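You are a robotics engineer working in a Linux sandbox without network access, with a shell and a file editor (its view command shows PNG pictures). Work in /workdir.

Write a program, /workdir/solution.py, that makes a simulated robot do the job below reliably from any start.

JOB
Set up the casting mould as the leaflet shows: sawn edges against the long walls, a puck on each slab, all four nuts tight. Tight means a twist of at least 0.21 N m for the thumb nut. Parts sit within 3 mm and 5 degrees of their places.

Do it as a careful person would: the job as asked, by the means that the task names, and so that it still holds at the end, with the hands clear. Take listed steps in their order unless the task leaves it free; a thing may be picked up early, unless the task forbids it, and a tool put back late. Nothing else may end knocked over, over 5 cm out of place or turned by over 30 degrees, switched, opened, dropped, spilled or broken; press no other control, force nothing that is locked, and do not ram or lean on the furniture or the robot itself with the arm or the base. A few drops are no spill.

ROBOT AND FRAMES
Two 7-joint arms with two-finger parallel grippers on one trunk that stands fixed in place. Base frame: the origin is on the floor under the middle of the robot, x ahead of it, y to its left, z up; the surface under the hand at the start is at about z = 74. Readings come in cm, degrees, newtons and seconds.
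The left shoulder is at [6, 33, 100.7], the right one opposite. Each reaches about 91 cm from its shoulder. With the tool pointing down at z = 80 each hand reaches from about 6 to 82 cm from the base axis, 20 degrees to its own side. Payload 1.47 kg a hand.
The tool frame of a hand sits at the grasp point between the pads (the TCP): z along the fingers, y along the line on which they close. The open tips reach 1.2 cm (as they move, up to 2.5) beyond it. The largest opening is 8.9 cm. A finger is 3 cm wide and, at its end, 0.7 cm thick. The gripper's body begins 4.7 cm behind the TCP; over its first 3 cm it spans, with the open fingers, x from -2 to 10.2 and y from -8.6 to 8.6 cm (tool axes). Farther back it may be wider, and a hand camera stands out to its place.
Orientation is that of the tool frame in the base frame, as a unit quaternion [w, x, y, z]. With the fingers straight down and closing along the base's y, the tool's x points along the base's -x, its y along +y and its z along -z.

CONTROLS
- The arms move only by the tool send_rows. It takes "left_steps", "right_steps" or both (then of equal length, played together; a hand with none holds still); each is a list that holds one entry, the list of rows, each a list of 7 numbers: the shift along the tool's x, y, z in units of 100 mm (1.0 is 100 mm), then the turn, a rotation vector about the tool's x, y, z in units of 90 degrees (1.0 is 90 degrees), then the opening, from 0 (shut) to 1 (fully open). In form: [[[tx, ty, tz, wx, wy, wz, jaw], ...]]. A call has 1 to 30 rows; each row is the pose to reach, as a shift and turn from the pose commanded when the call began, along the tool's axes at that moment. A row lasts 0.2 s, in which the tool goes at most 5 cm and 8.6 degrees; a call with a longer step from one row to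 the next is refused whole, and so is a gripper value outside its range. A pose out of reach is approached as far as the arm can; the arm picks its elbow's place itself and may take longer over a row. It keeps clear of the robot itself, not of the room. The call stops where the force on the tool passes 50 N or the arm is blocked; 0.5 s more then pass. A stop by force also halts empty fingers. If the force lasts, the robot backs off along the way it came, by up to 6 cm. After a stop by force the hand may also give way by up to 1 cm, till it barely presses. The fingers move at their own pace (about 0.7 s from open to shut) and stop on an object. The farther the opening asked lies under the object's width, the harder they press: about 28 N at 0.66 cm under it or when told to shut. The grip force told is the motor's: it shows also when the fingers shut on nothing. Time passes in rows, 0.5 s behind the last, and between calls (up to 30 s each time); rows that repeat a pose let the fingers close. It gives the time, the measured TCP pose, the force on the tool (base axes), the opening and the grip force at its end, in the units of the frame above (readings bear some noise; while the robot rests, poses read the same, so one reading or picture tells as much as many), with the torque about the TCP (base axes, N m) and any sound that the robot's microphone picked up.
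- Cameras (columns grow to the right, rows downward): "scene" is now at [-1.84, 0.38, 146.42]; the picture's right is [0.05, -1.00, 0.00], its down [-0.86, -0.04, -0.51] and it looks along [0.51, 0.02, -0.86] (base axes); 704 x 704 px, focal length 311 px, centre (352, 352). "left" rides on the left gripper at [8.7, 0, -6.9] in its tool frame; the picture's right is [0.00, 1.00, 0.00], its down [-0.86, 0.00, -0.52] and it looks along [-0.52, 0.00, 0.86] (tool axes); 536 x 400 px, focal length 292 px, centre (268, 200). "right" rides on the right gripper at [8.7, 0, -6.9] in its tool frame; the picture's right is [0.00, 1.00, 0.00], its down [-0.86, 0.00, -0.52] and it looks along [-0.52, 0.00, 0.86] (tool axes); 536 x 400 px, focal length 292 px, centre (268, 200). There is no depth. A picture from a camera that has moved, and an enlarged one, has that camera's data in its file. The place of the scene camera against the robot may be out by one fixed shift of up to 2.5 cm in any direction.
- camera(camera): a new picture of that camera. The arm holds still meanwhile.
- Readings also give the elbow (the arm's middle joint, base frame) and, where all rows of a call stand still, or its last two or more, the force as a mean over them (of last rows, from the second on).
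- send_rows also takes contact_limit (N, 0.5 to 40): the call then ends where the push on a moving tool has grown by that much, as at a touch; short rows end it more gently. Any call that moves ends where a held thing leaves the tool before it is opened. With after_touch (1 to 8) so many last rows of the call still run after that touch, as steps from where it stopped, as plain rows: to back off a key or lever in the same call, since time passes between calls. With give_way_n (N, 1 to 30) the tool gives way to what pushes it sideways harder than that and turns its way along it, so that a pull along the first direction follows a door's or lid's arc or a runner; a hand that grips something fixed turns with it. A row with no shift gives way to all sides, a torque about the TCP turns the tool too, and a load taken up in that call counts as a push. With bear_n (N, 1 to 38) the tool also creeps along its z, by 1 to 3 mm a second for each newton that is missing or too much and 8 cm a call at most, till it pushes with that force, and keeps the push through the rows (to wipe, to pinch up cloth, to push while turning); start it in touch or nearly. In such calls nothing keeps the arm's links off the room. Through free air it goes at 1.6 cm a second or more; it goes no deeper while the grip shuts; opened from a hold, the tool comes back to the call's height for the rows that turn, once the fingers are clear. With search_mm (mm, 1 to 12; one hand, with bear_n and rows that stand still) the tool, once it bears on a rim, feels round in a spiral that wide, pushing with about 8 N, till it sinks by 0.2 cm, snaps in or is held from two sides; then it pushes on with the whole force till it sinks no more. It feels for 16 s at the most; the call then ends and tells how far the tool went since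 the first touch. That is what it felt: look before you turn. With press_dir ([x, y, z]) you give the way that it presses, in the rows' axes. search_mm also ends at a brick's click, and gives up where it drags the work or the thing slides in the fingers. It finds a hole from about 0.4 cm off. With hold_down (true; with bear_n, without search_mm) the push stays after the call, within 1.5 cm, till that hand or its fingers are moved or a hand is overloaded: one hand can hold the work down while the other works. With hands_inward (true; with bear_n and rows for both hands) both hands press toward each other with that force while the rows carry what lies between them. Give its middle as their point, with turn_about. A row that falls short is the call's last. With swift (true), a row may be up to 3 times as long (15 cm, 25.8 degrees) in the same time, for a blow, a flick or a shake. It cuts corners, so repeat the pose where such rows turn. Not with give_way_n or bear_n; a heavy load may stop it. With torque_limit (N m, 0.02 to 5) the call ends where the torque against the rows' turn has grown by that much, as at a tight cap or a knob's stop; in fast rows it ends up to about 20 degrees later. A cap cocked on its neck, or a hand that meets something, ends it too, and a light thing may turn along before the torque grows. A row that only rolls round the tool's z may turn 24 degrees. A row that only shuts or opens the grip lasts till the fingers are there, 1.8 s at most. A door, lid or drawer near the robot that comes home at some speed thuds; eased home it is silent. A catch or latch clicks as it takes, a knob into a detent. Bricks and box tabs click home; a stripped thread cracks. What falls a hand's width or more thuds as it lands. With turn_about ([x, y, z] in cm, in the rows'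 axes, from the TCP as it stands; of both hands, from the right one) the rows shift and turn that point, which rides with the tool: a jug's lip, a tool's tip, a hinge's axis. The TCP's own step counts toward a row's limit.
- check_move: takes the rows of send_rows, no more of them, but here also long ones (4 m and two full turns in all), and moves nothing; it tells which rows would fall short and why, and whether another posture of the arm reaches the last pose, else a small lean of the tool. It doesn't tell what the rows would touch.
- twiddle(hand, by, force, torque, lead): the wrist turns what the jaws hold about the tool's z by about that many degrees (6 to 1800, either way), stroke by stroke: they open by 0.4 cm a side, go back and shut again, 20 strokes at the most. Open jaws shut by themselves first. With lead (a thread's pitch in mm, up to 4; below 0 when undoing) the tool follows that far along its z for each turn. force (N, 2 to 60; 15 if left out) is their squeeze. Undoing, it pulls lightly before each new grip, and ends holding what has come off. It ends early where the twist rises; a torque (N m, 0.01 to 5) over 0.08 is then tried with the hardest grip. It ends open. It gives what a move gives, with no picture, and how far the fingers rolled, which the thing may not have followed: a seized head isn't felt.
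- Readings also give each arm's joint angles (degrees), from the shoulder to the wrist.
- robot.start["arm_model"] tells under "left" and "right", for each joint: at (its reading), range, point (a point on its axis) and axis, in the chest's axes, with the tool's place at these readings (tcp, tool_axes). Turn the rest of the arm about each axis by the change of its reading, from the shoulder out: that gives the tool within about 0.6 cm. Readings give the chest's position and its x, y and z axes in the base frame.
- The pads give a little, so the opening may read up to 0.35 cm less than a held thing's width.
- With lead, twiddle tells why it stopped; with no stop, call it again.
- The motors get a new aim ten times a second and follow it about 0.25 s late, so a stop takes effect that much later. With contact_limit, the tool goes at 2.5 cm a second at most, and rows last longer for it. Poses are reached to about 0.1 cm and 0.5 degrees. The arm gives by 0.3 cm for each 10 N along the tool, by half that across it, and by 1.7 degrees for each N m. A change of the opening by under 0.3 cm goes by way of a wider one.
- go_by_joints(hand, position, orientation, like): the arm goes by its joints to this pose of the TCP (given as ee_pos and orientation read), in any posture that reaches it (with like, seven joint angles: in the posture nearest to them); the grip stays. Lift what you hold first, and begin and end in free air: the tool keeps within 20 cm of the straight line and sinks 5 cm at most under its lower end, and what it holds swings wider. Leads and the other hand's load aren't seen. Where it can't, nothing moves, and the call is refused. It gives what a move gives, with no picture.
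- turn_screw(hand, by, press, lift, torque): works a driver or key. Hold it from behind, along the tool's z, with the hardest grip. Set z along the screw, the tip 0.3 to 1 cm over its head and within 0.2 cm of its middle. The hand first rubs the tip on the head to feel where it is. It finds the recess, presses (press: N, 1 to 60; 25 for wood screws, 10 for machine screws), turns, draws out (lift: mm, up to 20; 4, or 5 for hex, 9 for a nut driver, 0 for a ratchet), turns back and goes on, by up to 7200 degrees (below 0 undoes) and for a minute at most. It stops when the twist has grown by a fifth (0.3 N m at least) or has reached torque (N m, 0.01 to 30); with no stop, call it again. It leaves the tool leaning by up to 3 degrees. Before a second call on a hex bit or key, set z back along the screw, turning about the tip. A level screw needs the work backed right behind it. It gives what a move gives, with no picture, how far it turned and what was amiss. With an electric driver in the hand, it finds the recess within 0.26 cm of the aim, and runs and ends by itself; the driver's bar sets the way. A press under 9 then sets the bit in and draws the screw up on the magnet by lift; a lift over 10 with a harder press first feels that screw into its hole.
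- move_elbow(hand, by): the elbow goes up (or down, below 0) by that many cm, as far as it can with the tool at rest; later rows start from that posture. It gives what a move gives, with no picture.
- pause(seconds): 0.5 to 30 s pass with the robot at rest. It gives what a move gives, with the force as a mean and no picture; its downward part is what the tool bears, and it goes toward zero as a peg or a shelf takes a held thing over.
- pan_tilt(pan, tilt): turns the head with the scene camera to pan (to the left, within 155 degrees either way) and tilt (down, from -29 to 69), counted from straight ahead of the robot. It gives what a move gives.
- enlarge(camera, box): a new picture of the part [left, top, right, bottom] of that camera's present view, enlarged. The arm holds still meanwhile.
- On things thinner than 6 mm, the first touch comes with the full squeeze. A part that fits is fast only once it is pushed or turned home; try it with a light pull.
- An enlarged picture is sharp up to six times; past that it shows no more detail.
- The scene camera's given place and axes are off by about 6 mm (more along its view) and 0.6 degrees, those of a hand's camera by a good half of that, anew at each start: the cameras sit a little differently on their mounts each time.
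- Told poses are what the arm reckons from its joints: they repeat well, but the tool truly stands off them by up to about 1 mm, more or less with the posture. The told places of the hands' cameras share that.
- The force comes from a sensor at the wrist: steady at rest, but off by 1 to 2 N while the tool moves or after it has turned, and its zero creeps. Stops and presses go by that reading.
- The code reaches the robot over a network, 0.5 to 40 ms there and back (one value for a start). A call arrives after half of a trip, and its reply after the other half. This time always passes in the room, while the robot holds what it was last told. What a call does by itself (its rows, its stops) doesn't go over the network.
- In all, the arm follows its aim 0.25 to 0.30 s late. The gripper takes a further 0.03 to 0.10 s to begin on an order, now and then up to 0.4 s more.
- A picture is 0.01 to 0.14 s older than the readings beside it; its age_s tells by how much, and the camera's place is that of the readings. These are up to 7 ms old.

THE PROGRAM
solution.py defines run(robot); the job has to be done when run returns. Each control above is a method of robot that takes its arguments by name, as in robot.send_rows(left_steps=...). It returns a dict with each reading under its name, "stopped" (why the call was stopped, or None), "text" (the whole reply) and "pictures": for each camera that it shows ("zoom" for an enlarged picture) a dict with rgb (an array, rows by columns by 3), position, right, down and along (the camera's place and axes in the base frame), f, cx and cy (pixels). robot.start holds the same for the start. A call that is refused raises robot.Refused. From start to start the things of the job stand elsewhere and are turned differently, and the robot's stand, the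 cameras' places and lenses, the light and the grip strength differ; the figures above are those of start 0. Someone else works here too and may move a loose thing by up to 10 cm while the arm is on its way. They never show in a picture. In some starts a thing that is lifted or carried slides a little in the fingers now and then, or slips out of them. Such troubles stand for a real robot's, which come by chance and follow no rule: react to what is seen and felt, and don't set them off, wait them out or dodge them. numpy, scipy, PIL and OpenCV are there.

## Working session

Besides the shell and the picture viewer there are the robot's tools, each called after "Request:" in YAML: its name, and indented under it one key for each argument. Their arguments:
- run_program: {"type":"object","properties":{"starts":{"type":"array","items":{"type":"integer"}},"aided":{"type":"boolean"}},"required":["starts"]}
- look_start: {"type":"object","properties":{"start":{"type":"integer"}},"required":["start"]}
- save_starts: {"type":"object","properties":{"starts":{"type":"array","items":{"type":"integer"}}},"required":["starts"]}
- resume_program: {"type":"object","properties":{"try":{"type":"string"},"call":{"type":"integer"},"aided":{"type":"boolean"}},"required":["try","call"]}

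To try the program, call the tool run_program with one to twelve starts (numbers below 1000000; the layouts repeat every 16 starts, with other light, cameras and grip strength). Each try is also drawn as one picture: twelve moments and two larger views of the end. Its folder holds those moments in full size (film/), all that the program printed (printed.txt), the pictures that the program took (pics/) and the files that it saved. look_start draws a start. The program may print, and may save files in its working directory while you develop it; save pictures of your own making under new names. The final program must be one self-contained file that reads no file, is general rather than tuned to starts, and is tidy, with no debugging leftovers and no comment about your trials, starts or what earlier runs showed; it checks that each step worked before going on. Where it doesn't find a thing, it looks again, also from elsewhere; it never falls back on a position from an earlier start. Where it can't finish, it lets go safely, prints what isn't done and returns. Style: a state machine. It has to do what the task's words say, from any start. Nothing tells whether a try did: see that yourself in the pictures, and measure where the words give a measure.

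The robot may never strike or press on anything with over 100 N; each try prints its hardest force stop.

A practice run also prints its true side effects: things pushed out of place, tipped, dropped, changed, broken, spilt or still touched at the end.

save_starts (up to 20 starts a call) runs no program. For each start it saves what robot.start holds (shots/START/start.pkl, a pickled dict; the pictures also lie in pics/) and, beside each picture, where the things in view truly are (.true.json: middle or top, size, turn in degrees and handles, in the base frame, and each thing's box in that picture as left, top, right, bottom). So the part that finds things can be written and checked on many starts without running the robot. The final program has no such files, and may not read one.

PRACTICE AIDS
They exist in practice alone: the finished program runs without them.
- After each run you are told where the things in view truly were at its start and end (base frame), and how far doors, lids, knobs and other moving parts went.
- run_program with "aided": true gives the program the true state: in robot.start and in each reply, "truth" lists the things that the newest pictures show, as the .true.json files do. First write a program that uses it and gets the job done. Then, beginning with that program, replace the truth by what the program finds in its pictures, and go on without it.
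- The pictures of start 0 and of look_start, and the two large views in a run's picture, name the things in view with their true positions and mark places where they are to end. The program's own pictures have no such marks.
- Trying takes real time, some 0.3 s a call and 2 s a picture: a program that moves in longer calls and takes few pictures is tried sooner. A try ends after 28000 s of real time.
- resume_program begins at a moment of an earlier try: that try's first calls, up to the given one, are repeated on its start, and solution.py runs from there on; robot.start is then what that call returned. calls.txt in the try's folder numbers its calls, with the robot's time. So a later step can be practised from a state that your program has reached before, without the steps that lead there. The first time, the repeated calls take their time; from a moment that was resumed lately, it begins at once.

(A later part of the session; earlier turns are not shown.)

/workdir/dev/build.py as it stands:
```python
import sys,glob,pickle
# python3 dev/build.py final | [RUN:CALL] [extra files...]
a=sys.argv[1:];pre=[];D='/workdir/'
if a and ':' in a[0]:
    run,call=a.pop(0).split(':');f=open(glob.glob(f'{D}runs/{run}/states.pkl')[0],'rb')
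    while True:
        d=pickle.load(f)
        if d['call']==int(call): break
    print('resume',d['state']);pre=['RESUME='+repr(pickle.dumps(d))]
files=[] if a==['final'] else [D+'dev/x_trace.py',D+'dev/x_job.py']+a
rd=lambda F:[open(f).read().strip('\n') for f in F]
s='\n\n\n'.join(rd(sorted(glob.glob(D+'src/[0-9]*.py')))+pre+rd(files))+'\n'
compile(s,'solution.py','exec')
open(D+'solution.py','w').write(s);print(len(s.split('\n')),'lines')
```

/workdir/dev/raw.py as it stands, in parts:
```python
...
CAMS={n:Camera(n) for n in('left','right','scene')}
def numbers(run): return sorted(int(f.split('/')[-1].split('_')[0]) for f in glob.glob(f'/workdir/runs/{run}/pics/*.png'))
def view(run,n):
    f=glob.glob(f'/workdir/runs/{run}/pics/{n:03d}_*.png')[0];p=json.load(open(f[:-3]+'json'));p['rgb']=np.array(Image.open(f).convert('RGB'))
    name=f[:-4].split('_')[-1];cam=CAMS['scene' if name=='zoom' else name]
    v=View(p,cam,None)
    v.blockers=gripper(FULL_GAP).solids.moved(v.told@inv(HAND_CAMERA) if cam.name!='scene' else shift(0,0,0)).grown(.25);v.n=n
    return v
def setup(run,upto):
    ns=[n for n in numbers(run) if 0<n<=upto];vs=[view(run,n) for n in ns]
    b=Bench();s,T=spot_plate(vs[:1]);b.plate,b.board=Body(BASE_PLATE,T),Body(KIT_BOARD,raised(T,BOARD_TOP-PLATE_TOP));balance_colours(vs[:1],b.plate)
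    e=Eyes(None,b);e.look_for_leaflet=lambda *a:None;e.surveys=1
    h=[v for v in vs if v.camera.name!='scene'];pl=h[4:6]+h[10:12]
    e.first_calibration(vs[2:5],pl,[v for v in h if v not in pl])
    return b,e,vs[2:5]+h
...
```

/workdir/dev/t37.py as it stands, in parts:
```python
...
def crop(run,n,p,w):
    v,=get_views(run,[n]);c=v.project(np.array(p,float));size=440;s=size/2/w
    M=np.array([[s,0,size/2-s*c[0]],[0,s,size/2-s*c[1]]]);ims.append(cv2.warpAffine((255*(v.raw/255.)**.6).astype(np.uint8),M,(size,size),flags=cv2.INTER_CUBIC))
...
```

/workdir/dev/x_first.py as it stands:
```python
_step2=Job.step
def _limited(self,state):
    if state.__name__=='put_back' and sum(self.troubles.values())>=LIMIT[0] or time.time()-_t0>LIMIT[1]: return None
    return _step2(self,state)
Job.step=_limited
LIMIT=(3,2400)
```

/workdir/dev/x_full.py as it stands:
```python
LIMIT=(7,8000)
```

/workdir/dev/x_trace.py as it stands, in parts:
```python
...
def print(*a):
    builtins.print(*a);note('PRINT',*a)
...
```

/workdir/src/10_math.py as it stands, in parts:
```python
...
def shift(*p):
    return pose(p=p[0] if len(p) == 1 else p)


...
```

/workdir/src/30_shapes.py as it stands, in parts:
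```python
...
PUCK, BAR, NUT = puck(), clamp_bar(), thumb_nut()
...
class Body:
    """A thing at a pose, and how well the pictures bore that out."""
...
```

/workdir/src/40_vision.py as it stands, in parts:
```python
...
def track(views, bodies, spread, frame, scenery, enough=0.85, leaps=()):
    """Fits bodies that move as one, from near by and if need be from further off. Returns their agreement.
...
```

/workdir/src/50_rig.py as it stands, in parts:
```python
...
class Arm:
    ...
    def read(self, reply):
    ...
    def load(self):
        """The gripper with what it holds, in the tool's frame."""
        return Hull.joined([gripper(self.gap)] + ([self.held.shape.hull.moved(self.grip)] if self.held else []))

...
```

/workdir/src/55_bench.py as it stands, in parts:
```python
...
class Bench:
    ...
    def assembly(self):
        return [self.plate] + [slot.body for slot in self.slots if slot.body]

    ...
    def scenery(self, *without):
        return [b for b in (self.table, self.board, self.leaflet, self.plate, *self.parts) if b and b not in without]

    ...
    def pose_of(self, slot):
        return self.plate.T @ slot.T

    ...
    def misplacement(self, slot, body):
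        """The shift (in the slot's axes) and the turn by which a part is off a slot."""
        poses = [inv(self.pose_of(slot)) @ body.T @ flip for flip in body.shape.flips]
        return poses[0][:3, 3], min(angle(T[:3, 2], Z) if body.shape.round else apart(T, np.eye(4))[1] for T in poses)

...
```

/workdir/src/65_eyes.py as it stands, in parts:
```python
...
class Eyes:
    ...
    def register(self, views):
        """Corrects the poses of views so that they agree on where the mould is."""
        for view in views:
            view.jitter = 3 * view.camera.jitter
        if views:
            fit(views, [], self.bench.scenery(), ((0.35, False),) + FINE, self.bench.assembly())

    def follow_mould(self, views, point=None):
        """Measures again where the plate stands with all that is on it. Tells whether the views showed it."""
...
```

Request:
run_program:
  starts: [137,138,140,141,142,143,144,145,146,147,149,155]

```text
start 137: the program ran to its end; ended at 2643 s after 1611 calls; force stops 0; side effects: none; picture: runs/029_start137/film.png
truly, at the start (base frame, cm): long mould wall middle [70.4, 47.0, 76.6], turned -45.0 degrees; long mould wall middle [70.5, 31.8, 77.1], turned 180.0 degrees; short mould wall middle [78.5, -38.8, 77.1], turned -90.0 degrees; short mould wall middle [70.0, -51.1, 75.7], turned -62.0 degrees; short mould wall middle [58.6, -47.0, 77.0], turned -167.0 degrees; red live-edge slab middle [58.4, -21.5, 76.3], turned 90.0 degrees; hold-down puck middle [53.0, 1.9, 75.2], turned -85.0 degrees; yellow live-edge slab middle [63.1, -35.0, 76.3], turned 0.0 degrees; hold-down puck middle [52.8, -6.2, 75.4], turned 101.0 degrees; yellow live-edge slab middle [78.0, -24.2, 76.3], turned 0.0 degrees;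 hold-down puck middle [54.8, -12.2, 76.2], turned -37.0 degrees; red live-edge slab middle [78.0, -31.7, 76.3], turned 0.0 degrees; hold-down puck middle [52.8, -18.7, 75.3], turned 98.0 degrees; clamp bar middle [76.0, 25.5, 77.0], turned -90.0 degrees; clamp bar middle [76.0, 19.5, 77.0], turned -90.0 degrees; thumb nut middle [51.9, 28.4, 75.3], turned 153.0 degrees
truly, at the end (base frame, cm): long mould wall middle [68.3, -3.6, 78.8], turned -91.0 degrees; long mould wall middle [83.2, -3.8, 78.8], turned 89.0 degrees; short mould wall middle [75.4, -16.2, 78.8], turned -91.0 degrees; short mould wall middle [75.7, -3.7, 78.8], turned -91.0 degrees; short mould wall middle [75.9, 8.8, 78.8], turned -91.0 degrees; red live-edge slab middle [79.6, -10.0, 78.0], turned 89.0 degrees; hold-down puck middle [71.6, -9.8, 79.7], turned 98.0 degrees; yellow live-edge slab middle [71.6, -9.8, 78.0], turned -91.0 degrees; hold-down puck middle [71.8, 2.6, 79.7], turned -79.0 degrees; yellow live-edge slab middle [79.9, 2.4, 78.0], turned 89.0 degrees; hold-down puck middle [80.0, 2.4, 79.7], turned 82.0 degrees; red live-edge slab middle [71.8, 2.6, 78.0], turned -91.0 degrees; hold-down puck middle [79.8, -10.0, 79.7], turned -80.0 degrees; clamp bar middle [75.8, 2.6, 81.1], turned -91.0 degrees; clamp bar middle [75.7, -10.0, 81.1], turned -91.0 degrees; thumb nut middle [68.2, -9.8, 82.8], turned -25.0 degrees
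The mould is set up and all four nuts are tight.

start 138: the program ran to its end; ended at 1905 s after 1039 calls; force stops 0; side effects: none; picture: runs/029_start138/film.png
truly, at the start (base frame, cm): long mould wall middle [74.4, 30.7, 77.1], turned 1.0 degrees; long mould wall middle [65.5, 26.8, 77.1], turned -180.0 degrees; short mould wall middle [73.5, -43.8, 77.1], turned -90.0 degrees; short mould wall middle [68.2, -54.7, 76.6], turned -13.0 degrees; short mould wall middle [59.5, -53.4, 76.7], turned 151.0 degrees; red live-edge slab middle [58.0, -29.2, 76.3], turned 0.0 degrees; hold-down puck middle [49.4, -7.4, 76.2], turned -173.0 degrees; yellow live-edge slab middle [58.0, -36.7, 76.3], turned 0.0 degrees; hold-down puck middle [58.1, -11.4, 76.2], turned 76.0 degrees; yellow live-edge slab middle [73.0, -29.2, 76.3], turned 0.0 degrees; hold-down puck middle [46.9, -15.8, 74.8], turned -110.0 degrees; red live-edge slab middle [73.0, -36.7, 76.3], turned 0.0 degrees; hold-down puck middle [51.1, -23.9, 76.2], turned 73.0 degrees; clamp bar middle [71.0, 20.5, 77.0], turned -90.0 degrees; clamp bar middle [71.0, 14.5, 77.0], turned -90.0 degrees; thumb nut middle [54.0, 20.5, 76.5], turned -90.0 degrees
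truly, at the end (base frame, cm): long mould wall middle [63.5, -7.9, 78.8], turned -90.0 degrees; long mould wall middle [78.4, -8.0, 78.8], turned 90.0 degrees; short mould wall middle [70.8, -20.4, 78.8], turned -90.0 degrees; short mould wall middle [70.8, -7.9, 78.8], turned 90.0 degrees; short mould wall middle [70.9, 4.6, 78.8], turned 90.0 degrees; red live-edge slab middle [74.9, -14.2, 78.0], turned 90.0 degrees; yellow live-edge slab middle [66.8, -14.1, 78.0], turned -90.0 degrees; hold-down puck middle [66.9, -1.7, 79.7], turned -104.0 degrees; yellow live-edge slab middle [75.0, -1.7, 78.0], turned 90.0 degrees; hold-down puck middle [66.8, -14.1, 79.7], turned -110.0 degrees; red live-edge slab middle [66.9, -1.6, 78.0], turned -90.0 degrees; clamp bar middle [70.9, -1.8, 81.1], turned -91.0 degrees; clamp bar middle [70.9, -14.3, 81.1], turned -90.0 degrees; thumb nut middle [63.5, -14.2, 82.8], turned -38.0 degrees; thumb nut middle [78.3, -14.3, 82.8], turned -6.0 degrees; thumb nut middle [78.4, -1.8, 82.8], turned 122.0 degrees
The mould is set up and all four nuts are tight.

start 140: the program ran to its end; ended at 2086 s after 1126 calls; force stops 0; side effects: none; picture: runs/029_start140/film.png
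truly, at the start (base frame, cm): long mould wall middle [66.5, 35.0, 77.1], turned -14.0 degrees; long mould wall middle [60.5, 26.8, 77.1], turned -180.0 degrees; short mould wall middle [68.5, -43.8, 77.1], turned -90.0 degrees; short mould wall middle [63.4, -53.2, 76.8], turned -168.0 degrees; short mould wall middle [53.9, -53.8, 76.7], turned 29.0 degrees; red live-edge slab middle [53.0, -29.2, 76.3], turned 0.0 degrees; hold-down puck middle [42.6, -1.5, 74.8], turned 8.0 degrees; yellow live-edge slab middle [53.0, -36.7, 76.3], turned 0.0 degrees; hold-down puck middle [49.2, -7.1, 76.2], turned -130.0 degrees; yellow live-edge slab middle [68.0, -29.2, 76.3], turned 0.0 degrees; hold-down puck middle [52.3, -15.5, 76.2], turned -92.0 degrees; red live-edge slab middle [75.4, -37.2, 76.3], turned -168.0 degrees; hold-down puck middle [41.7, -28.7, 75.2], turned 107.0 degrees; clamp bar middle [66.0, 20.5, 77.0], turned -90.0 degrees; clamp bar middle [66.0, 14.5, 77.0], turned -90.0 degrees; thumb nut middle [51.6, 17.9, 76.5], turned 89.0 degrees
truly, at the end (base frame, cm): long mould wall middle [58.3, -7.9, 78.8], turned -90.0 degrees; long mould wall middle [73.3, -8.0, 78.8], turned 90.0 degrees; short mould wall middle [65.7, -20.5, 78.8], turned -90.0 degrees; short mould wall middle [65.8, 4.6, 78.8], turned 89.0 degrees; short mould wall middle [65.8, -7.9, 78.8], turned -90.0 degrees; red live-edge slab middle [61.8, -1.6, 78.0], turned -90.0 degrees; yellow live-edge slab middle [61.7, -14.3, 78.0], turned -90.0 degrees; yellow live-edge slab middle [69.9, -1.7, 78.0], turned 89.0 degrees; hold-down puck middle [69.9, -14.2, 79.7], turned 88.0 degrees; red live-edge slab middle [69.8, -14.2, 78.0], turned 90.0 degrees; hold-down puck middle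 [61.7, -14.2, 79.7], turned 94.0 degrees; clamp bar middle [65.8, -1.7, 81.1], turned -91.0 degrees; clamp bar middle [65.8, -14.2, 81.1], turned -91.0 degrees; thumb nut middle [73.3, -1.8, 82.8], turned -120.0 degrees; thumb nut middle [73.2, -14.3, 82.8], turned -128.0 degrees; thumb nut middle [58.4, -14.2, 82.8], turned -103.0 degrees
Trouble: stopped in row 13 (right hand): the held thing left the tool; the commanded pose is now the measured one
The mould is set up and all four nuts are tight.

start 141: the program ran to its end; ended at 1946 s after 997 calls; force stops 0; side effects: none; picture: runs/029_start141/film.png
truly, at the start (base frame, cm): long mould wall middle [60.5, 52.5, 77.1], turned -180.0 degrees; long mould wall middle [60.5, 46.8, 77.1], turned -180.0 degrees; short mould wall middle [68.5, -23.8, 77.1], turned -90.0 degrees; short mould wall middle [60.9, -35.7, 76.4], turned -47.0 degrees; short mould wall middle [52.5, -26.0, 77.1], turned -90.0 degrees; red live-edge slab middle [53.0, -9.2, 76.3], turned 0.0 degrees; hold-down puck middle [44.4, 13.6, 76.2], turned 104.0 degrees; yellow live-edge slab middle [53.0, -16.7, 76.3], turned 0.0 degrees; hold-down puck middle [44.2, 7.4, 76.2], turned -129.0 degrees; yellow live-edge slab middle [71.7, -8.5, 76.3], turned 18.0 degrees; hold-down puck middle [53.9, 3.5, 76.2], turned -90.0 degrees; red live-edge slab middle [68.0, -16.7, 76.3], turned 0.0 degrees; hold-down puck middle [41.3, -6.6, 75.2], turned 100.0 degrees; clamp bar middle [66.0, 40.5, 77.0], turned -90.0 degrees; clamp bar middle [66.0, 34.5, 77.0], turned -90.0 degrees; thumb nut middle [42.6, 36.7, 75.3], turned 8.0 degrees
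truly, at the end (base frame, cm): long mould wall middle [73.3, 12.2, 78.8], turned 90.0 degrees; long mould wall middle [58.4, 12.3, 78.8], turned -90.0 degrees; short mould wall middle [65.7, -0.3, 78.8], turned -90.0 degrees; short mould wall middle [65.8, 12.2, 78.8], turned 90.0 degrees; short mould wall middle [65.9, 24.7, 78.8], turned -90.0 degrees; red live-edge slab middle [69.9, 6.0, 78.0], turned 90.0 degrees; yellow live-edge slab middle [69.9, 18.5, 78.0], turned 89.0 degrees; hold-down puck middle [70.0, 5.9, 79.7], turned 51.0 degrees; yellow live-edge slab middle [61.7, 6.0, 78.0], turned -90.0 degrees; red live-edge slab middle [61.8, 18.5, 78.0], turned -91.0 degrees; hold-down puck middle [61.7, 5.9, 79.7], turned -171.0 degrees; clamp bar middle [65.9, 5.9, 81.1], turned -90.0 degrees; clamp bar middle [65.9, 18.4, 81.1], turned -90.0 degrees; thumb nut middle [58.4, 6.0, 82.8], turned 88.0 degrees; thumb nut middle [73.3, 18.4, 82.8], turned -8.0 degrees; thumb nut middle [73.2, 5.9, 82.8], turned 171.0 degrees
Trouble: stopped in row 20 (left hand): the held thing left the tool; the commanded pose is now the measured one
The mould is set up and all four nuts are tight.

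start 142: the program ran to its end; ended at 1962 s after 1049 calls; force stops 0; side effects: none; picture: runs/029_start142/film.png
truly, at the start (base frame, cm): long mould wall middle [60.5, 37.5, 77.1], turned -180.0 degrees; long mould wall middle [62.2, 30.2, 77.1], turned -1.0 degrees; short mould wall middle [68.5, -38.8, 77.1], turned -90.0 degrees; short mould wall middle [61.4, -50.4, 75.3], turned 90.0 degrees; short mould wall middle [52.5, -41.0, 77.1], turned -90.0 degrees; red live-edge slab middle [53.0, -24.2, 76.3], turned 0.0 degrees; hold-down puck middle [45.1, 4.8, 76.2], turned 86.0 degrees; yellow live-edge slab middle [50.1, -32.2, 76.3], turned 153.0 degrees; hold-down puck middle [41.3, -1.1, 74.8], turned 141.0 degrees; yellow live-edge slab middle [69.8, -24.0, 76.3], turned -3.0 degrees; hold-down puck middle [53.4, -13.4, 76.2], turned 46.0 degrees; red live-edge slab middle [66.9, -32.8, 76.3], turned -6.0 degrees; hold-down puck middle [46.6, -19.1, 76.2], turned 9.0 degrees; clamp bar middle [66.0, 25.5, 77.0], turned -90.0 degrees; clamp bar middle [66.0, 19.5, 77.0], turned -90.0 degrees; thumb nut middle [53.4, 25.4, 76.5], turned 76.0 degrees
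truly, at the end (base frame, cm): long mould wall middle [73.4, -2.9, 78.8], turned 90.0 degrees; long mould wall middle [58.5, -2.9, 78.8], turned -90.0 degrees; short mould wall middle [66.1, 9.6, 78.8], turned -90.0 degrees; short mould wall middle [65.9, -15.5, 78.8], turned 90.0 degrees; short mould wall middle [66.0, -2.9, 78.8], turned -90.0 degrees; red live-edge slab middle [62.0, 3.4, 78.0], turned -90.0 degrees; yellow live-edge slab middle [70.0, 3.4, 78.0], turned 90.0 degrees; yellow live-edge slab middle [61.9, -9.2, 78.0], turned -90.0 degrees; hold-down puck middle [62.0, 3.3, 79.7], turned 59.0 degrees; red live-edge slab middle [70.0, -9.2, 78.0], turned 90.0 degrees; hold-down puck middle [70.2, 3.2, 79.7], turned -142.0 degrees; clamp bar middle [66.0, 3.4, 81.1], turned -90.0 degrees; clamp bar middle [66.0, -9.2, 81.1], turned -90.0 degrees; thumb nut middle [73.4, 3.3, 82.8], turned 176.0 degrees; thumb nut middle [58.5, -9.1, 82.8], turned -85.0 degrees; thumb nut middle [73.3, -9.2, 82.8], turned -170.0 degrees
The mould is set up and all four nuts are tight.

start 143: the program ran to its end; ended at 2136 s after 1163 calls; force stops 0; side effects: none; picture: runs/029_start143/film.png
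truly, at the start (base frame, cm): long mould wall middle [70.5, 37.5, 77.1], turned -180.0 degrees; long mould wall middle [70.5, 31.8, 77.1], turned -180.0 degrees; short mould wall middle [78.5, -38.8, 77.1], turned -90.0 degrees; short mould wall middle [78.5, -51.1, 76.4], turned 133.0 degrees; short mould wall middle [56.3, -49.4, 74.5], turned 63.0 degrees; red live-edge slab middle [63.0, -24.2, 76.3], turned 0.0 degrees; hold-down puck middle [51.3, -1.0, 74.8], turned 66.0 degrees; yellow live-edge slab middle [63.0, -31.7, 76.3], turned 0.0 degrees; hold-down puck middle [57.4, -10.7, 76.2], turned -124.0 degrees; yellow live-edge slab middle [78.0, -24.2, 76.3], turned 0.0 degrees; hold-down puck middle [52.8, -12.7, 74.8], turned -143.0 degrees; red live-edge slab middle [78.0, -31.7, 76.3], turned 0.0 degrees; hold-down puck middle [63.1, -15.9, 76.2], turned 107.0 degrees; clamp bar middle [76.0, 25.5, 77.0], turned -90.0 degrees; clamp bar middle [76.0, 19.5, 77.0], turned -90.0 degrees; thumb nut middle [52.3, 27.6, 75.3], turned 105.0 degrees
truly, at the end (base frame, cm): long mould wall middle [83.3, -3.1, 78.8], turned 90.0 degrees; long mould wall middle [68.4, -2.9, 78.8], turned -90.0 degrees; short mould wall middle [75.8, -3.0, 78.8], turned -90.0 degrees; short mould wall middle [75.8, 9.5, 78.8], turned 90.0 degrees; short mould wall middle [75.7, -15.5, 78.8], turned 90.0 degrees; red live-edge slab middle [71.8, 3.3, 78.0], turned -90.0 degrees; hold-down puck middle [79.9, -9.2, 79.7], turned -114.0 degrees; yellow live-edge slab middle [71.7, -9.3, 78.0], turned -90.0 degrees; yellow live-edge slab middle [79.9, 3.2, 78.0], turned 89.0 degrees; red live-edge slab middle [79.9, -9.2, 78.0], turned 90.0 degrees; hold-down puck middle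 [71.8, 3.2, 79.7], turned 121.0 degrees; clamp bar middle [75.8, 3.2, 81.1], turned -90.0 degrees; clamp bar middle [75.8, -9.3, 81.1], turned -91.0 degrees; thumb nut middle [68.4, -9.2, 82.8], turned 5.0 degrees; thumb nut middle [83.3, 3.2, 82.8], turned 113.0 degrees; thumb nut middle [68.5, 3.3, 82.8], turned 46.0 degrees
The mould is set up and all four nuts are tight.

start 144: the program ran to its end; ended at 1848 s after 915 calls; force stops 0; side effects: none; picture: runs/029_start144/film.png
truly, at the start (base frame, cm): long mould wall middle [41.1, 44.8, 76.7], turned 142.0 degrees; long mould wall middle [45.5, 31.8, 77.1], turned -180.0 degrees; short mould wall middle [53.5, -38.8, 77.1], turned -90.0 degrees; short mould wall middle [58.9, -49.7, 76.6], turned 159.0 degrees; short mould wall middle [41.9, -49.3, 74.5], turned 99.0 degrees; red live-edge slab middle [38.0, -24.2, 76.3], turned 0.0 degrees; hold-down puck middle [29.1, -1.9, 76.2], turned -152.0 degrees; yellow live-edge slab middle [36.9, -34.3, 76.3], turned 6.0 degrees; hold-down puck middle [27.1, -6.6, 74.8], turned 43.0 degrees; yellow live-edge slab middle [53.0, -24.2, 76.3], turned 0.0 degrees; hold-down puck middle [27.7, -12.9, 74.8], turned -134.0 degrees; red live-edge slab middle [50.6, -32.7, 76.3], turned 12.0 degrees; hold-down puck middle [33.4, -14.6, 76.2], turned 94.0 degrees; clamp bar middle [42.9, 14.9, 76.0], turned -89.0 degrees; clamp bar middle [46.6, 20.0, 77.0], turned 92.0 degrees; thumb nut middle [39.3, 24.9, 76.5], turned 174.0 degrees
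truly, at the end (base frame, cm): long mould wall middle [43.5, -2.8, 78.8], turned -90.0 degrees; long mould wall middle [58.5, -2.9, 78.8], turned 90.0 degrees; short mould wall middle [51.1, -2.8, 78.8], turned 89.0 degrees; short mould wall middle [51.1, 9.7, 78.8], turned 90.0 degrees; short mould wall middle [51.0, -15.4, 78.8], turned -90.0 degrees; red live-edge slab middle [54.9, -9.3, 78.0], turned 90.0 degrees; hold-down puck middle [55.0, -9.1, 79.7], turned 13.0 degrees; yellow live-edge slab middle [47.1, -9.0, 78.0], turned -92.0 degrees; hold-down puck middle [47.1, 3.5, 79.7], turned -137.0 degrees; yellow live-edge slab middle [55.1, 3.4, 78.0], turned 90.0 degrees; hold-down puck middle [46.9, -9.1, 79.7], turned 61.0 degrees; red live-edge slab middle [47.0, 3.5, 78.0], turned -90.0 degrees; hold-down puck middle [55.1, 3.4, 79.7], turned 154.0 degrees; clamp bar middle [51.0, 3.5, 81.1], turned -90.0 degrees; clamp bar middle [51.0, -9.1, 81.1], turned -90.0 degrees; thumb nut middle [58.5, 3.4, 82.8], turned -142.0 degrees
The mould is set up and all four nuts are tight.

start 145: the program ran to its end; ended at 2306 s after 1249 calls; force stops 0; side effects: none; picture: runs/029_start145/film.png
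truly, at the start (base frame, cm): long mould wall middle [70.5, 47.5, 77.1], turned 180.0 degrees; long mould wall middle [70.5, 41.8, 77.1], turned 180.0 degrees; short mould wall middle [78.5, -28.8, 77.1], turned -90.0 degrees; short mould wall middle [69.6, -40.3, 75.7], turned -98.0 degrees; short mould wall middle [58.1, -33.6, 77.1], turned 80.0 degrees; red live-edge slab middle [63.0, -14.2, 76.3], turned 0.0 degrees; hold-down puck middle [63.2, 11.5, 76.2], turned -86.0 degrees; yellow live-edge slab middle [56.3, -24.6, 76.3], turned 162.0 degrees; hold-down puck middle [55.3, 4.1, 76.2], turned -73.0 degrees; yellow live-edge slab middle [78.0, -14.2, 76.3], turned 0.0 degrees; hold-down puck middle [62.0, -1.1, 76.2], turned -7.0 degrees; red live-edge slab middle [78.0, -21.7, 76.3], turned 0.0 degrees; hold-down puck middle [62.2, -7.3, 76.2], turned -118.0 degrees; clamp bar middle [76.0, 35.5, 77.0], turned -90.0 degrees; clamp bar middle [71.0, 25.7, 76.5], turned -85.0 degrees; thumb nut middle [62.8, 36.6, 76.5], turned -68.0 degrees
truly, at the end (base frame, cm): long mould wall middle [83.5, 7.5, 78.8], turned 91.0 degrees; long mould wall middle [68.6, 7.2, 78.8], turned -89.0 degrees; short mould wall middle [75.9, 7.3, 78.8], turned -89.0 degrees; short mould wall middle [76.1, -5.2, 78.8], turned -89.0 degrees; short mould wall middle [75.7, 19.8, 78.8], turned -89.0 degrees; red live-edge slab middle [71.9, 13.5, 78.0], turned -89.0 degrees; yellow live-edge slab middle [80.0, 13.7, 78.0], turned 91.0 degrees; hold-down puck middle [80.1, 13.7, 79.7], turned 79.0 degrees; yellow live-edge slab middle [72.1, 1.0, 78.0], turned -89.0 degrees; hold-down puck middle [72.0, 13.5, 79.7], turned 114.0 degrees; red live-edge slab middle [80.1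, 1.1, 78.0], turned 91.0 degrees; clamp bar middle [76.2, 1.2, 81.1], turned -89.0 degrees; clamp bar middle [75.9, 13.6, 81.1], turned 90.0 degrees; thumb nut middle [83.5, 1.2, 82.8], turned 20.0 degrees; thumb nut middle [68.7, 1.0, 82.8], turned 86.0 degrees; thumb nut middle [83.3, 13.7, 82.8], turned -131.0 degrees
The mould is set up and all four nuts are tight.

start 146: the program ran to its end; ended at 2181 s after 1168 calls; force stops 0; side effects: none; picture: runs/029_start146/film.png
truly, at the start (base frame, cm): long mould wall middle [61.0, 52.6, 76.7], turned -16.0 degrees; long mould wall middle [65.5, 41.8, 77.1], turned 180.0 degrees; short mould wall middle [73.5, -28.8, 77.1], turned -90.0 degrees; short mould wall middle [73.6, -38.4, 74.5], turned -88.0 degrees; short mould wall middle [56.2, -35.5, 77.1], turned -102.0 degrees; red live-edge slab middle [58.0, -14.2, 76.3], turned 0.0 degrees; hold-down puck middle [47.8, 8.7, 74.8], turned -52.0 degrees; yellow live-edge slab middle [58.0, -21.7, 76.3], turned 0.0 degrees; hold-down puck middle [57.6, 0.9, 76.2], turned -127.0 degrees; yellow live-edge slab middle [73.0, -14.2, 76.3], turned 0.0 degrees; hold-down puck middle [47.8, -2.4, 75.3], turned 11.0 degrees; red live-edge slab middle [73.0, -21.7, 76.3], turned 0.0 degrees; hold-down puck middle [50.8, -6.5, 76.2], turned 178.0 degrees; clamp bar middle [71.0, 35.5, 77.0], turned -90.0 degrees; clamp bar middle [71.0, 29.5, 77.0], turned -90.0 degrees; thumb nut middle [46.9, 32.6, 75.1], turned -80.0 degrees
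truly, at the end (base frame, cm): long mould wall middle [63.3, 7.3, 78.8], turned -90.0 degrees; long mould wall middle [78.2, 7.2, 78.8], turned 90.0 degrees; short mould wall middle [70.7, 19.8, 78.8], turned -91.0 degrees; short mould wall middle [70.7, -5.2, 78.8], turned 90.0 degrees; short mould wall middle [70.6, 7.3, 78.8], turned 90.0 degrees; red live-edge slab middle [66.7, 13.5, 78.0], turned -90.0 degrees; yellow live-edge slab middle [74.8, 13.5, 78.0], turned 89.0 degrees; yellow live-edge slab middle [66.7, 1.0, 78.0], turned -90.0 degrees; hold-down puck middle [66.8, 13.5, 79.7], turned -169.0 degrees; red live-edge slab middle [74.8, 1.0, 78.0], turned 90.0 degrees; hold-down puck middle [75.0, 13.5, 79.7], turned -32.0 degrees; clamp bar middle [70.7, 13.5, 81.1], turned -90.0 degrees; clamp bar middle [70.6, 1.1, 81.1], turned -90.0 degrees; thumb nut middle [63.3, 1.1, 82.8], turned -93.0 degrees; thumb nut middle [78.2, 13.5, 82.8], turned 38.0 degrees; thumb nut middle [63.4, 13.6, 82.8], turned 29.0 degrees
The mould is set up and all four nuts are tight.

start 147: the program ran to its end; ended at 2200 s after 1202 calls; force stops 0; side effects: none; picture: runs/029_start147/film.png
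truly, at the start (base frame, cm): long mould wall middle [70.2, 55.4, 75.7], turned 5.0 degrees; long mould wall middle [66.2, 44.6, 77.1], turned 11.0 degrees; short mould wall middle [78.5, -28.8, 77.1], turned -90.0 degrees; short mould wall middle [75.6, -40.9, 75.7], turned -111.0 degrees; short mould wall middle [58.7, -36.0, 77.1], turned -91.0 degrees; red live-edge slab middle [63.0, -14.2, 76.3], turned 0.0 degrees; hold-down puck middle [54.4, 12.3, 76.2], turned -150.0 degrees; yellow live-edge slab middle [59.1, -23.7, 76.3], turned 176.0 degrees; hold-down puck middle [60.8, 8.1, 76.2], turned 47.0 degrees; yellow live-edge slab middle [81.9, -12.9, 76.3], turned -167.0 degrees; hold-down puck middle [58.2, 3.0, 76.2], turned -162.0 degrees; red live-edge slab middle [78.0, -21.7, 76.3], turned 0.0 degrees; hold-down puck middle [51.7, -4.5, 75.2], turned 77.0 degrees; clamp bar middle [76.0, 35.5, 77.0], turned -90.0 degrees; clamp bar middle [76.0, 29.5, 77.0], turned -90.0 degrees; thumb nut middle [62.8, 36.5, 76.5], turned 97.0 degrees
truly, at the end (base frame, cm): long mould wall middle [68.6, 7.2, 78.8], turned -89.0 degrees; long mould wall middle [83.5, 7.3, 78.8], turned 91.0 degrees; short mould wall middle [75.9, 19.8, 78.8], turned 91.0 degrees; short mould wall middle [75.9, 7.2, 78.8], turned -89.0 degrees; short mould wall middle [76.1, -5.2, 78.8], turned -89.0 degrees; red live-edge slab middle [71.9, 13.4, 78.0], turned -89.0 degrees; hold-down puck middle [80.2, 13.5, 79.7], turned 1.0 degrees; yellow live-edge slab middle [80.0, 13.4, 78.0], turned 90.0 degrees; hold-down puck middle [72.0, 13.5, 79.7], turned 168.0 degrees; yellow live-edge slab middle [72.1, 0.9, 78.0], turned -89.0 degrees; red live-edge slab middle [80.2,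 0.9, 78.0], turned 91.0 degrees; clamp bar middle [76.0, 13.5, 81.1], turned -89.0 degrees; clamp bar middle [76.2, 1.0, 81.1], turned -89.0 degrees; thumb nut middle [68.6, 13.4, 82.8], turned 134.0 degrees; thumb nut middle [68.7, 0.9, 82.8], turned -17.0 degrees; thumb nut middle [83.4, 13.6, 82.8], turned 129.0 degrees
The mould is set up and all four nuts are tight.

start 149: the program ran to its end; ended at 2022 s after 1075 calls; force stops 0; side effects: none; picture: runs/029_start149/film.png
truly, at the start (base frame, cm): long mould wall middle [67.6, 45.1, 75.2], turned -175.0 degrees; long mould wall middle [67.5, 33.0, 77.1], turned 2.0 degrees; short mould wall middle [73.5, -38.8, 77.1], turned -90.0 degrees; short mould wall middle [60.3, -49.5, 75.4], turned 90.0 degrees; short mould wall middle [52.8, -44.7, 77.1], turned -164.0 degrees; red live-edge slab middle [58.0, -24.2, 76.3], turned 0.0 degrees; hold-down puck middle [58.3, 1.3, 76.2], turned -59.0 degrees; yellow live-edge slab middle [58.0, -31.7, 76.3], turned 0.0 degrees; hold-down puck middle [52.4, -1.0, 76.2], turned -146.0 degrees; yellow live-edge slab middle [73.0, -24.2, 76.3], turned 0.0 degrees; hold-down puck middle [51.9, -9.4, 76.2], turned -90.0 degrees; red live-edge slab middle [76.5, -32.4, 76.3], turned -8.0 degrees; hold-down puck middle [47.0, -19.1, 74.8], turned -28.0 degrees; clamp bar middle [71.0, 25.5, 77.0], turned -90.0 degrees; clamp bar middle [71.0, 19.5, 77.0], turned -90.0 degrees; thumb nut middle [47.1, 29.7, 75.1], turned 110.0 degrees
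truly, at the end (base frame, cm): long mould wall middle [63.4, -2.8, 78.8], turned -90.0 degrees; long mould wall middle [78.3, -2.9, 78.8], turned 90.0 degrees; short mould wall middle [70.8, -2.9, 78.8], turned -91.0 degrees; short mould wall middle [70.8, -15.4, 78.8], turned 90.0 degrees; short mould wall middle [70.8, 9.6, 78.8], turned -91.0 degrees; red live-edge slab middle [66.8, 3.5, 78.0], turned -90.0 degrees; hold-down puck middle [66.9, -9.1, 79.7], turned 135.0 degrees; yellow live-edge slab middle [66.8, -9.0, 78.0], turned -90.0 degrees; yellow live-edge slab middle [74.9, 3.3, 78.0], turned 90.0 degrees; red live-edge slab middle [74.9, -9.2, 78.0], turned 90.0 degrees; hold-down puck middle [66.7, 3.3, 79.7], turned -28.0 degrees; clamp bar middle [70.9, 3.3, 81.1], turned -90.0 degrees; clamp bar middle [70.9, -9.2, 81.1], turned -90.0 degrees; thumb nut middle [63.5, 3.3, 82.8], turned 101.0 degrees; thumb nut middle [78.2, -9.2, 82.8], turned -123.0 degrees; thumb nut middle [78.3, 3.3, 82.8], turned 141.0 degrees
The mould is set up and all four nuts are tight.

start 155: the program ran to its end; ended at 2114 s after 1175 calls; force stops 0; side effects: none; picture: runs/029_start155/film.png
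truly, at the start (base frame, cm): long mould wall middle [67.9, 45.3, 77.1], turned 13.0 degrees; long mould wall middle [65.5, 36.8, 77.1], turned -180.0 degrees; short mould wall middle [73.5, -33.8, 77.1], turned -90.0 degrees; short mould wall middle [83.2, -37.5, 75.7], turned -5.0 degrees; short mould wall middle [56.6, -45.5, 74.5], turned 96.0 degrees; red live-edge slab middle [54.6, -17.6, 76.3], turned -175.0 degrees; hold-down puck middle [52.7, 9.4, 76.2], turned 72.0 degrees; yellow live-edge slab middle [58.3, -29.4, 76.3], turned 18.0 degrees; hold-down puck middle [49.6, 1.8, 76.2], turned -95.0 degrees; yellow live-edge slab middle [73.0, -19.2, 76.3], turned 0.0 degrees; hold-down puck middle [49.8, -4.7, 76.2], turned 69.0 degrees; red live-edge slab middle [73.0, -26.7, 76.3], turned 0.0 degrees; hold-down puck middle [54.0, -12.5, 76.2], turned -90.0 degrees; clamp bar middle [71.0, 30.5, 77.0], turned -90.0 degrees; clamp bar middle [71.0, 24.5, 77.0], turned -90.0 degrees; thumb nut middle [49.2, 28.3, 76.5], turned 107.0 degrees
truly, at the end (base frame, cm): long mould wall middle [63.3, 2.1, 78.8], turned -90.0 degrees; long mould wall middle [78.3, 2.1, 78.8], turned 90.0 degrees; short mould wall middle [70.7, 14.6, 78.8], turned -90.0 degrees; short mould wall middle [71.0, -10.3, 78.8], turned 90.0 degrees; short mould wall middle [70.9, 2.1, 78.8], turned 90.0 degrees; red live-edge slab middle [66.7, 8.3, 78.0], turned -90.0 degrees; hold-down puck middle [66.8, -4.2, 79.7], turned 147.0 degrees; yellow live-edge slab middle [66.8, -4.2, 78.0], turned -90.0 degrees; hold-down puck middle [74.9, 8.4, 79.7], turned 70.0 degrees; yellow live-edge slab middle [74.8, 8.4, 78.0], turned 90.0 degrees; hold-down puck middle [74.9, -4.1,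 79.7], turned -97.0 degrees; red live-edge slab middle [74.9, -4.0, 78.0], turned 90.0 degrees; hold-down puck middle [66.7, 8.3, 79.7], turned -30.0 degrees; clamp bar middle [70.7, 8.3, 81.1], turned -90.0 degrees; clamp bar middle [70.9, -4.2, 81.1], turned -90.0 degrees; thumb nut middle [78.2, 8.3, 82.8], turned -123.0 degrees
The mould is set up and all four nuts are tight.
```

```bash
cd /workdir && export OMP_NUM_THREADS=1 OPENBLAS_NUM_THREADS=1; python3 - <<'EOF'
import glob
from PIL import Image,ImageDraw
runs=sorted(glob.glob('runs/029_start*'));m=Image.new('RGB',(4*400,3*299))
for k,r in enumerate(runs):
    f=sorted(glob.glob(r+'/pics/*_right.png'),key=lambda s:int(s.split('/')[-1].split('_')[0]))[-2]
    im=Image.open(f).convert('RGB').resize((400,299),Image.LANCZOS);ImageDraw.Draw(im).text((4,4),r[-3:],fill='yellow');m.paste(im,(400*(k%4),299*(k//4)))
m.save('m.png')
EOF
for r in 029_start137 027_start121; do ls runs/$r/pics | grep png | sort -n | tail -52 | head -45 | sed 's/.png//; s/_left/l/; s/_right/r/' | tr '\n' ' '; echo; done; cat runs/029_start137/printed.txt; ls runs/029_start137
```

```text
514l 518r 527l 534l 538l 541l 551l 555l 562l 575l 617l 658l 699l 739l 780l 820l 861l 901l 942l 983l 1023l 1064l 1105l 1144l 1176l 1203r 1209r 1221r 1261r 1300r 1338r 1400l 1406l 1418l 1441l 1464l 1486l 1530l 1537l 1547l 1550r 1564r 1582r 1600r 1617r 
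450l 457l 464l 468l 474l 482l 488r 494r 500r 507l 511l 514l 517r 526l 534l 538l 541l 550l 554l 562l 574l 616l 647l 678l 709l 756r 763r 775r 815r 854r 893r 952l 958l 969l 993l 1015l 1038l 1081l 1088l 1098l 1101r 1116r 1135r 1152r 1169r 
The mould is set up and all four nuts are tight.
calls.txt
film
film.png
pics
printed.txt
solution.py
```

View /workdir/m.png

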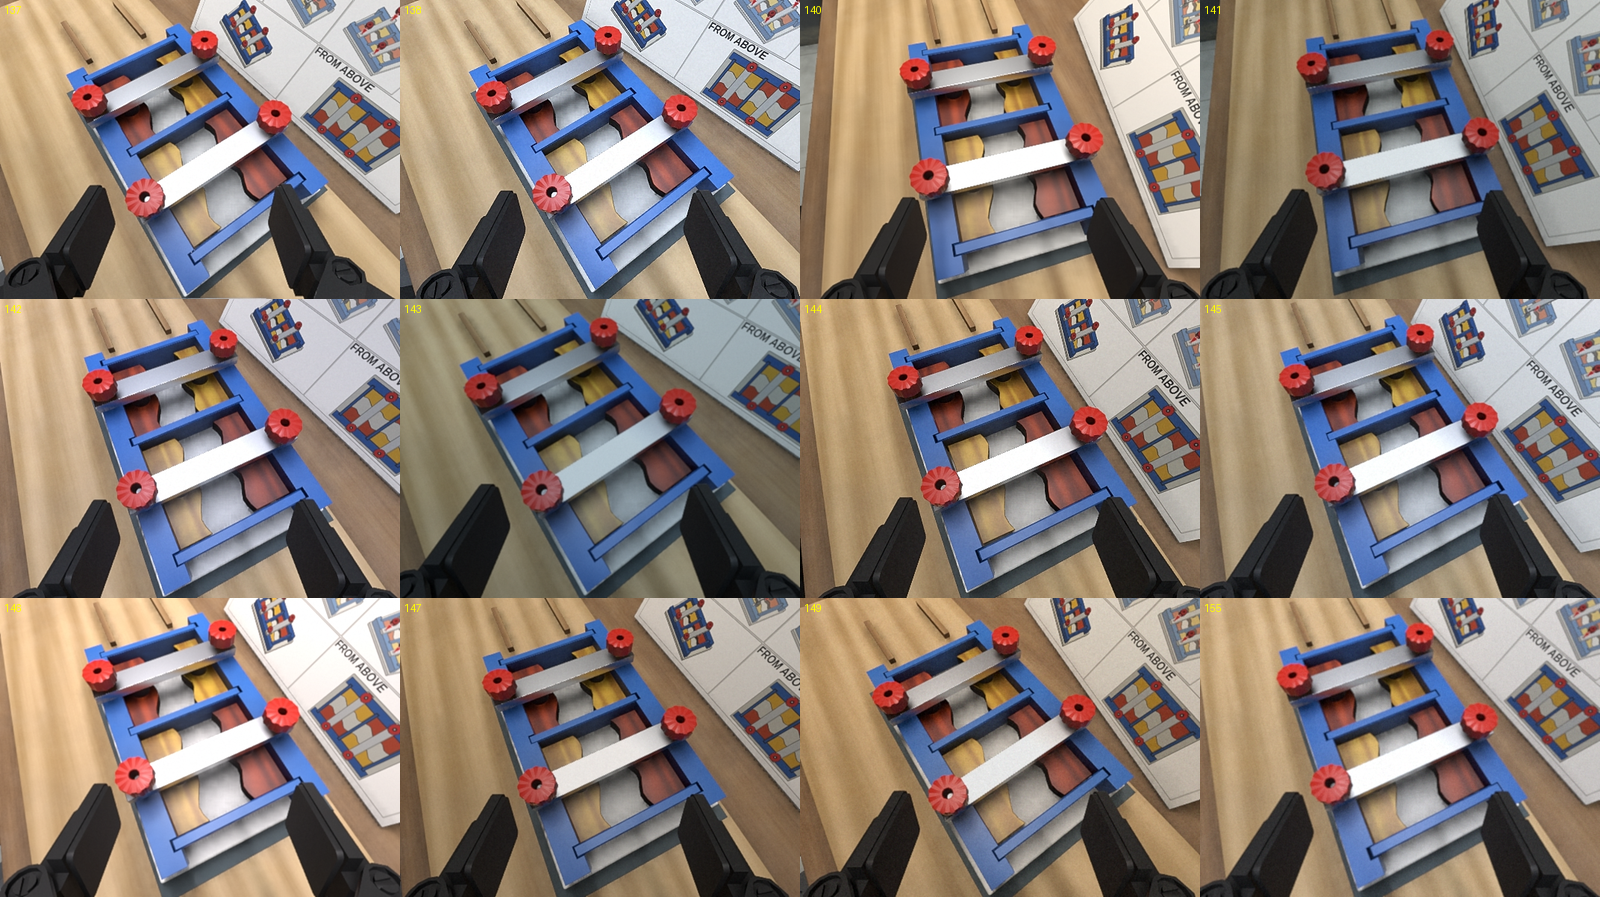

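```bash
cd /workdir && export OMP_NUM_THREADS=1 OPENBLAS_NUM_THREADS=1; cat > dev/t65.py <<'EOF'
exec(open('/workdir/dev/raw.py').read())
for s in sys.argv[1:]:
    run='029_start'+s
    for c in CAMS.values(): c.mount[:]=0;c.balance[:]=1
    ns=numbers(run);ns=[n for n in ns if n>0];b,e,vs=setup(run,ns[16])
    for sl in b.slots: sl.body=Body(sl.shape,b.pose_of(sl));b.parts.append(sl.body)
    V=[view(run,n) for n in ns[-4:]]
    track(V,b.assembly(),[.8,.8,.001,.001,.001,2],shift(b.plate.p),b.scenery(),.99);e.follow_mould(V);e.register(V)
    out=collections.defaultdict(list)
    for sl in b.slots:
        x=Body(sl.shape,sl.body.T);sc=track(V,[x],[.4,.4,.2,2,2,.01 if sl.shape.round else 2],shift(x.p),b.scenery(sl.body),.65)
        o,d=b.misplacement(sl,x);out['nut' if sl.shape is NUT else 'puck' if sl.shape is PUCK else 'rest'].append((np.hypot(*o[:2]),o[2],d,sc))
    N,P,R=(np.array(out[k]) for k in('nut','puck','rest'))
    print(s,'nut dz',N[:,1],'| puck off',P[:,0],'min score %.2f'%P[:,3].min(),'| others max off %.2f cm %.1f deg'%(R[:,0].max(),R[:,2].max()),flush=True)
EOF
(python3 dev/t65.py 137 138 140 141 142 143 & python3 dev/t65.py 144 145 146 147 149 155; wait) | sort; python3 - <<'EOF'
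import glob,json
from PIL import Image,ImageDraw
ns=[575,617,658,780,901,1023,1105,1144,1176];m=Image.new('RGB',(3*420,3*330))
for k,n in enumerate(ns):
    f=f'runs/029_start137/pics/{n}_left.png';im=Image.open(f).convert('RGB').crop((128,150,408,370)).resize((420,330),Image.LANCZOS);ImageDraw.Draw(im).text((4,4),str(n),fill='yellow');m.paste(im,(420*(k%3),330*(k//3)))
m.save('m.png')
for n in [575,617,658,699,739,780,820,861,901,942,983,1023,1064,1105,1144,1176]: print(n,json.load(open(f'runs/029_start137/pics/{n}_left.json'))['position'],end='; ')
print()
for n in [574,616,647,678,709]: print(n,json.load(open(f'runs/027_start121/pics/{n}_left.json'))['position'],end='; ')
EOF
sed -n 1176,1204p runs/029_start137/calls.txt | awk '{printf "%s:%s:%s ",$1,$2,substr($4,1,4)}'
```

```text
137 nut dz [ 0.01 -0.    0.03  0.03] | puck off [0.07 0.01 0.06 0.11] min score 0.45 | others max off 0.20 cm 1.9 deg
138 nut dz [0.01 0.02 0.01 0.03] | puck off [0.07 0.05 0.02 0.09] min score 0.44 | others max off 0.21 cm 1.7 deg
140 nut dz [ 0.   -0.    0.02  0.02] | puck off [0.05 0.06 0.12 0.08] min score 0.50 | others max off 0.11 cm 1.1 deg
141 nut dz [-0.    0.    0.01  0.03] | puck off [0.11 0.04 0.04 0.03] min score 0.38 | others max off 0.11 cm 1.5 deg
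142 nut dz [ 0.01 -0.03  0.01 -0.  ] | puck off [0.13 0.09 0.14 0.03] min score 0.47 | others max off 0.26 cm 2.0 deg
143 nut dz [-0.03 -0.01  0.01  0.  ] | puck off [0.08 0.12 0.04 0.13] min score 0.45 | others max off 0.20 cm 3.0 deg
144 nut dz [ 0.01  0.07 -0.02  0.03] | puck off [0.06 0.07 0.14 0.01] min score 0.45 | others max off 0.20 cm 2.1 deg
145 nut dz [-0.04 -0.03  0.02  0.02] | puck off [0.05 0.09 0.17 0.14] min score 0.36 | others max off 0.21 cm 2.9 deg
146 nut dz [ 0.01 -0.02 -0.01  0.02] | puck off [0.02 0.06 0.12 0.09] min score 0.37 | others max off 0.25 cm 2.3 deg
147 nut dz [-0.04 -0.05  0.03  0.02] | puck off [0.04 0.12 0.06 0.12] min score 0.40 | others max off 0.13 cm 1.9 deg
149 nut dz [-0.01 -0.01  0.02  0.02] | puck off [0.11 0.11 0.1  0.14] min score 0.34 | others max off 0.16 cm 1.2 deg
155 nut dz [-0.06 -0.04 -0.01  0.01] | puck off [0.1  0.05 0.07 0.12] min score 0.39 | others max off 0.14 cm 2.1 deg
575 [78.33, 1.89, 100.8]; 617 [83.2, 3.13, 96.57]; 658 [83.19, 3.06, 96.51]; 699 [82.99, 2.9, 96.54]; 739 [83.12, 2.95, 96.53]; 780 [83.13, 2.93, 96.5]; 820 [83.09, 2.89, 96.44]; 861 [83.07, 2.82, 96.39]; 901 [82.93, 2.79, 96.3]; 942 [83.0, 2.72, 96.2]; 983 [82.89, 2.44, 96.12]; 1023 [83.0, 2.45, 96.15]; 1064 [83.03, 2.37, 96.05]; 1105 [82.93, 2.39, 96.05]; 1144 [82.9, 2.33, 95.98]; 1176 [82.9, 2.34, 95.86]; 
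574 [78.46, 2.06, 100.76]; 616 [83.24, 3.47, 96.5]; 647 [83.2, 3.34, 96.4]; 678 [83.25, 3.38, 96.33]; 709 [83.06, 3.35, 96.22]; 1176:1819.2:send 1177:1821.2:send 1178:1822.3:send 1179:1824.9:send 1180:1826.1:send 1181:1828.0:send 1182:1829.2:send 1183:1831.8:send 1184:1833.0:send 1185:1834.9:send 1186:1836.6:send 1187:1839.2:send 1188:1840.4:send 1189:1842.3:send 1190:1843.5:send 1191:1846.1:send 1192:1847.2:send 1193:1849.2:send 1194:1850.6:send 1195:1853.1:send 1196:1854.3:send 1197:1856.3:send 1198:1856.3:came 1199:1857.9:send 1200:1859.1:send 1201:1861.7:send 1202:1863.2:send 1203:1865.2:send 1204:1866.6:send 
```

View /workdir/m.png

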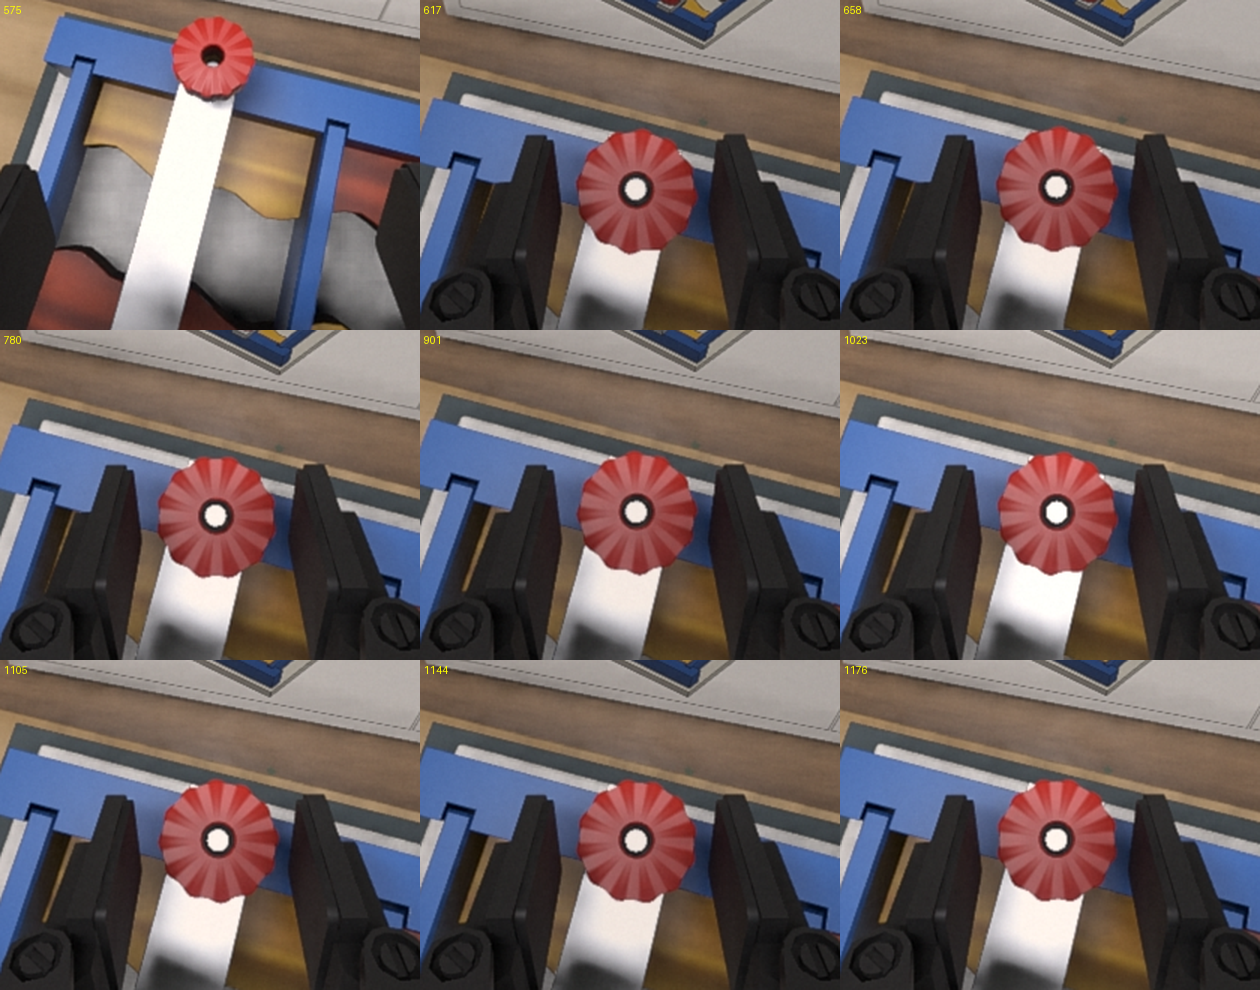

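```bash
cd /workdir && cp -r src bak/13 && python3 dev/build.py dev/x_first.py dev/x_full.py
```

```text
3081 lines
```

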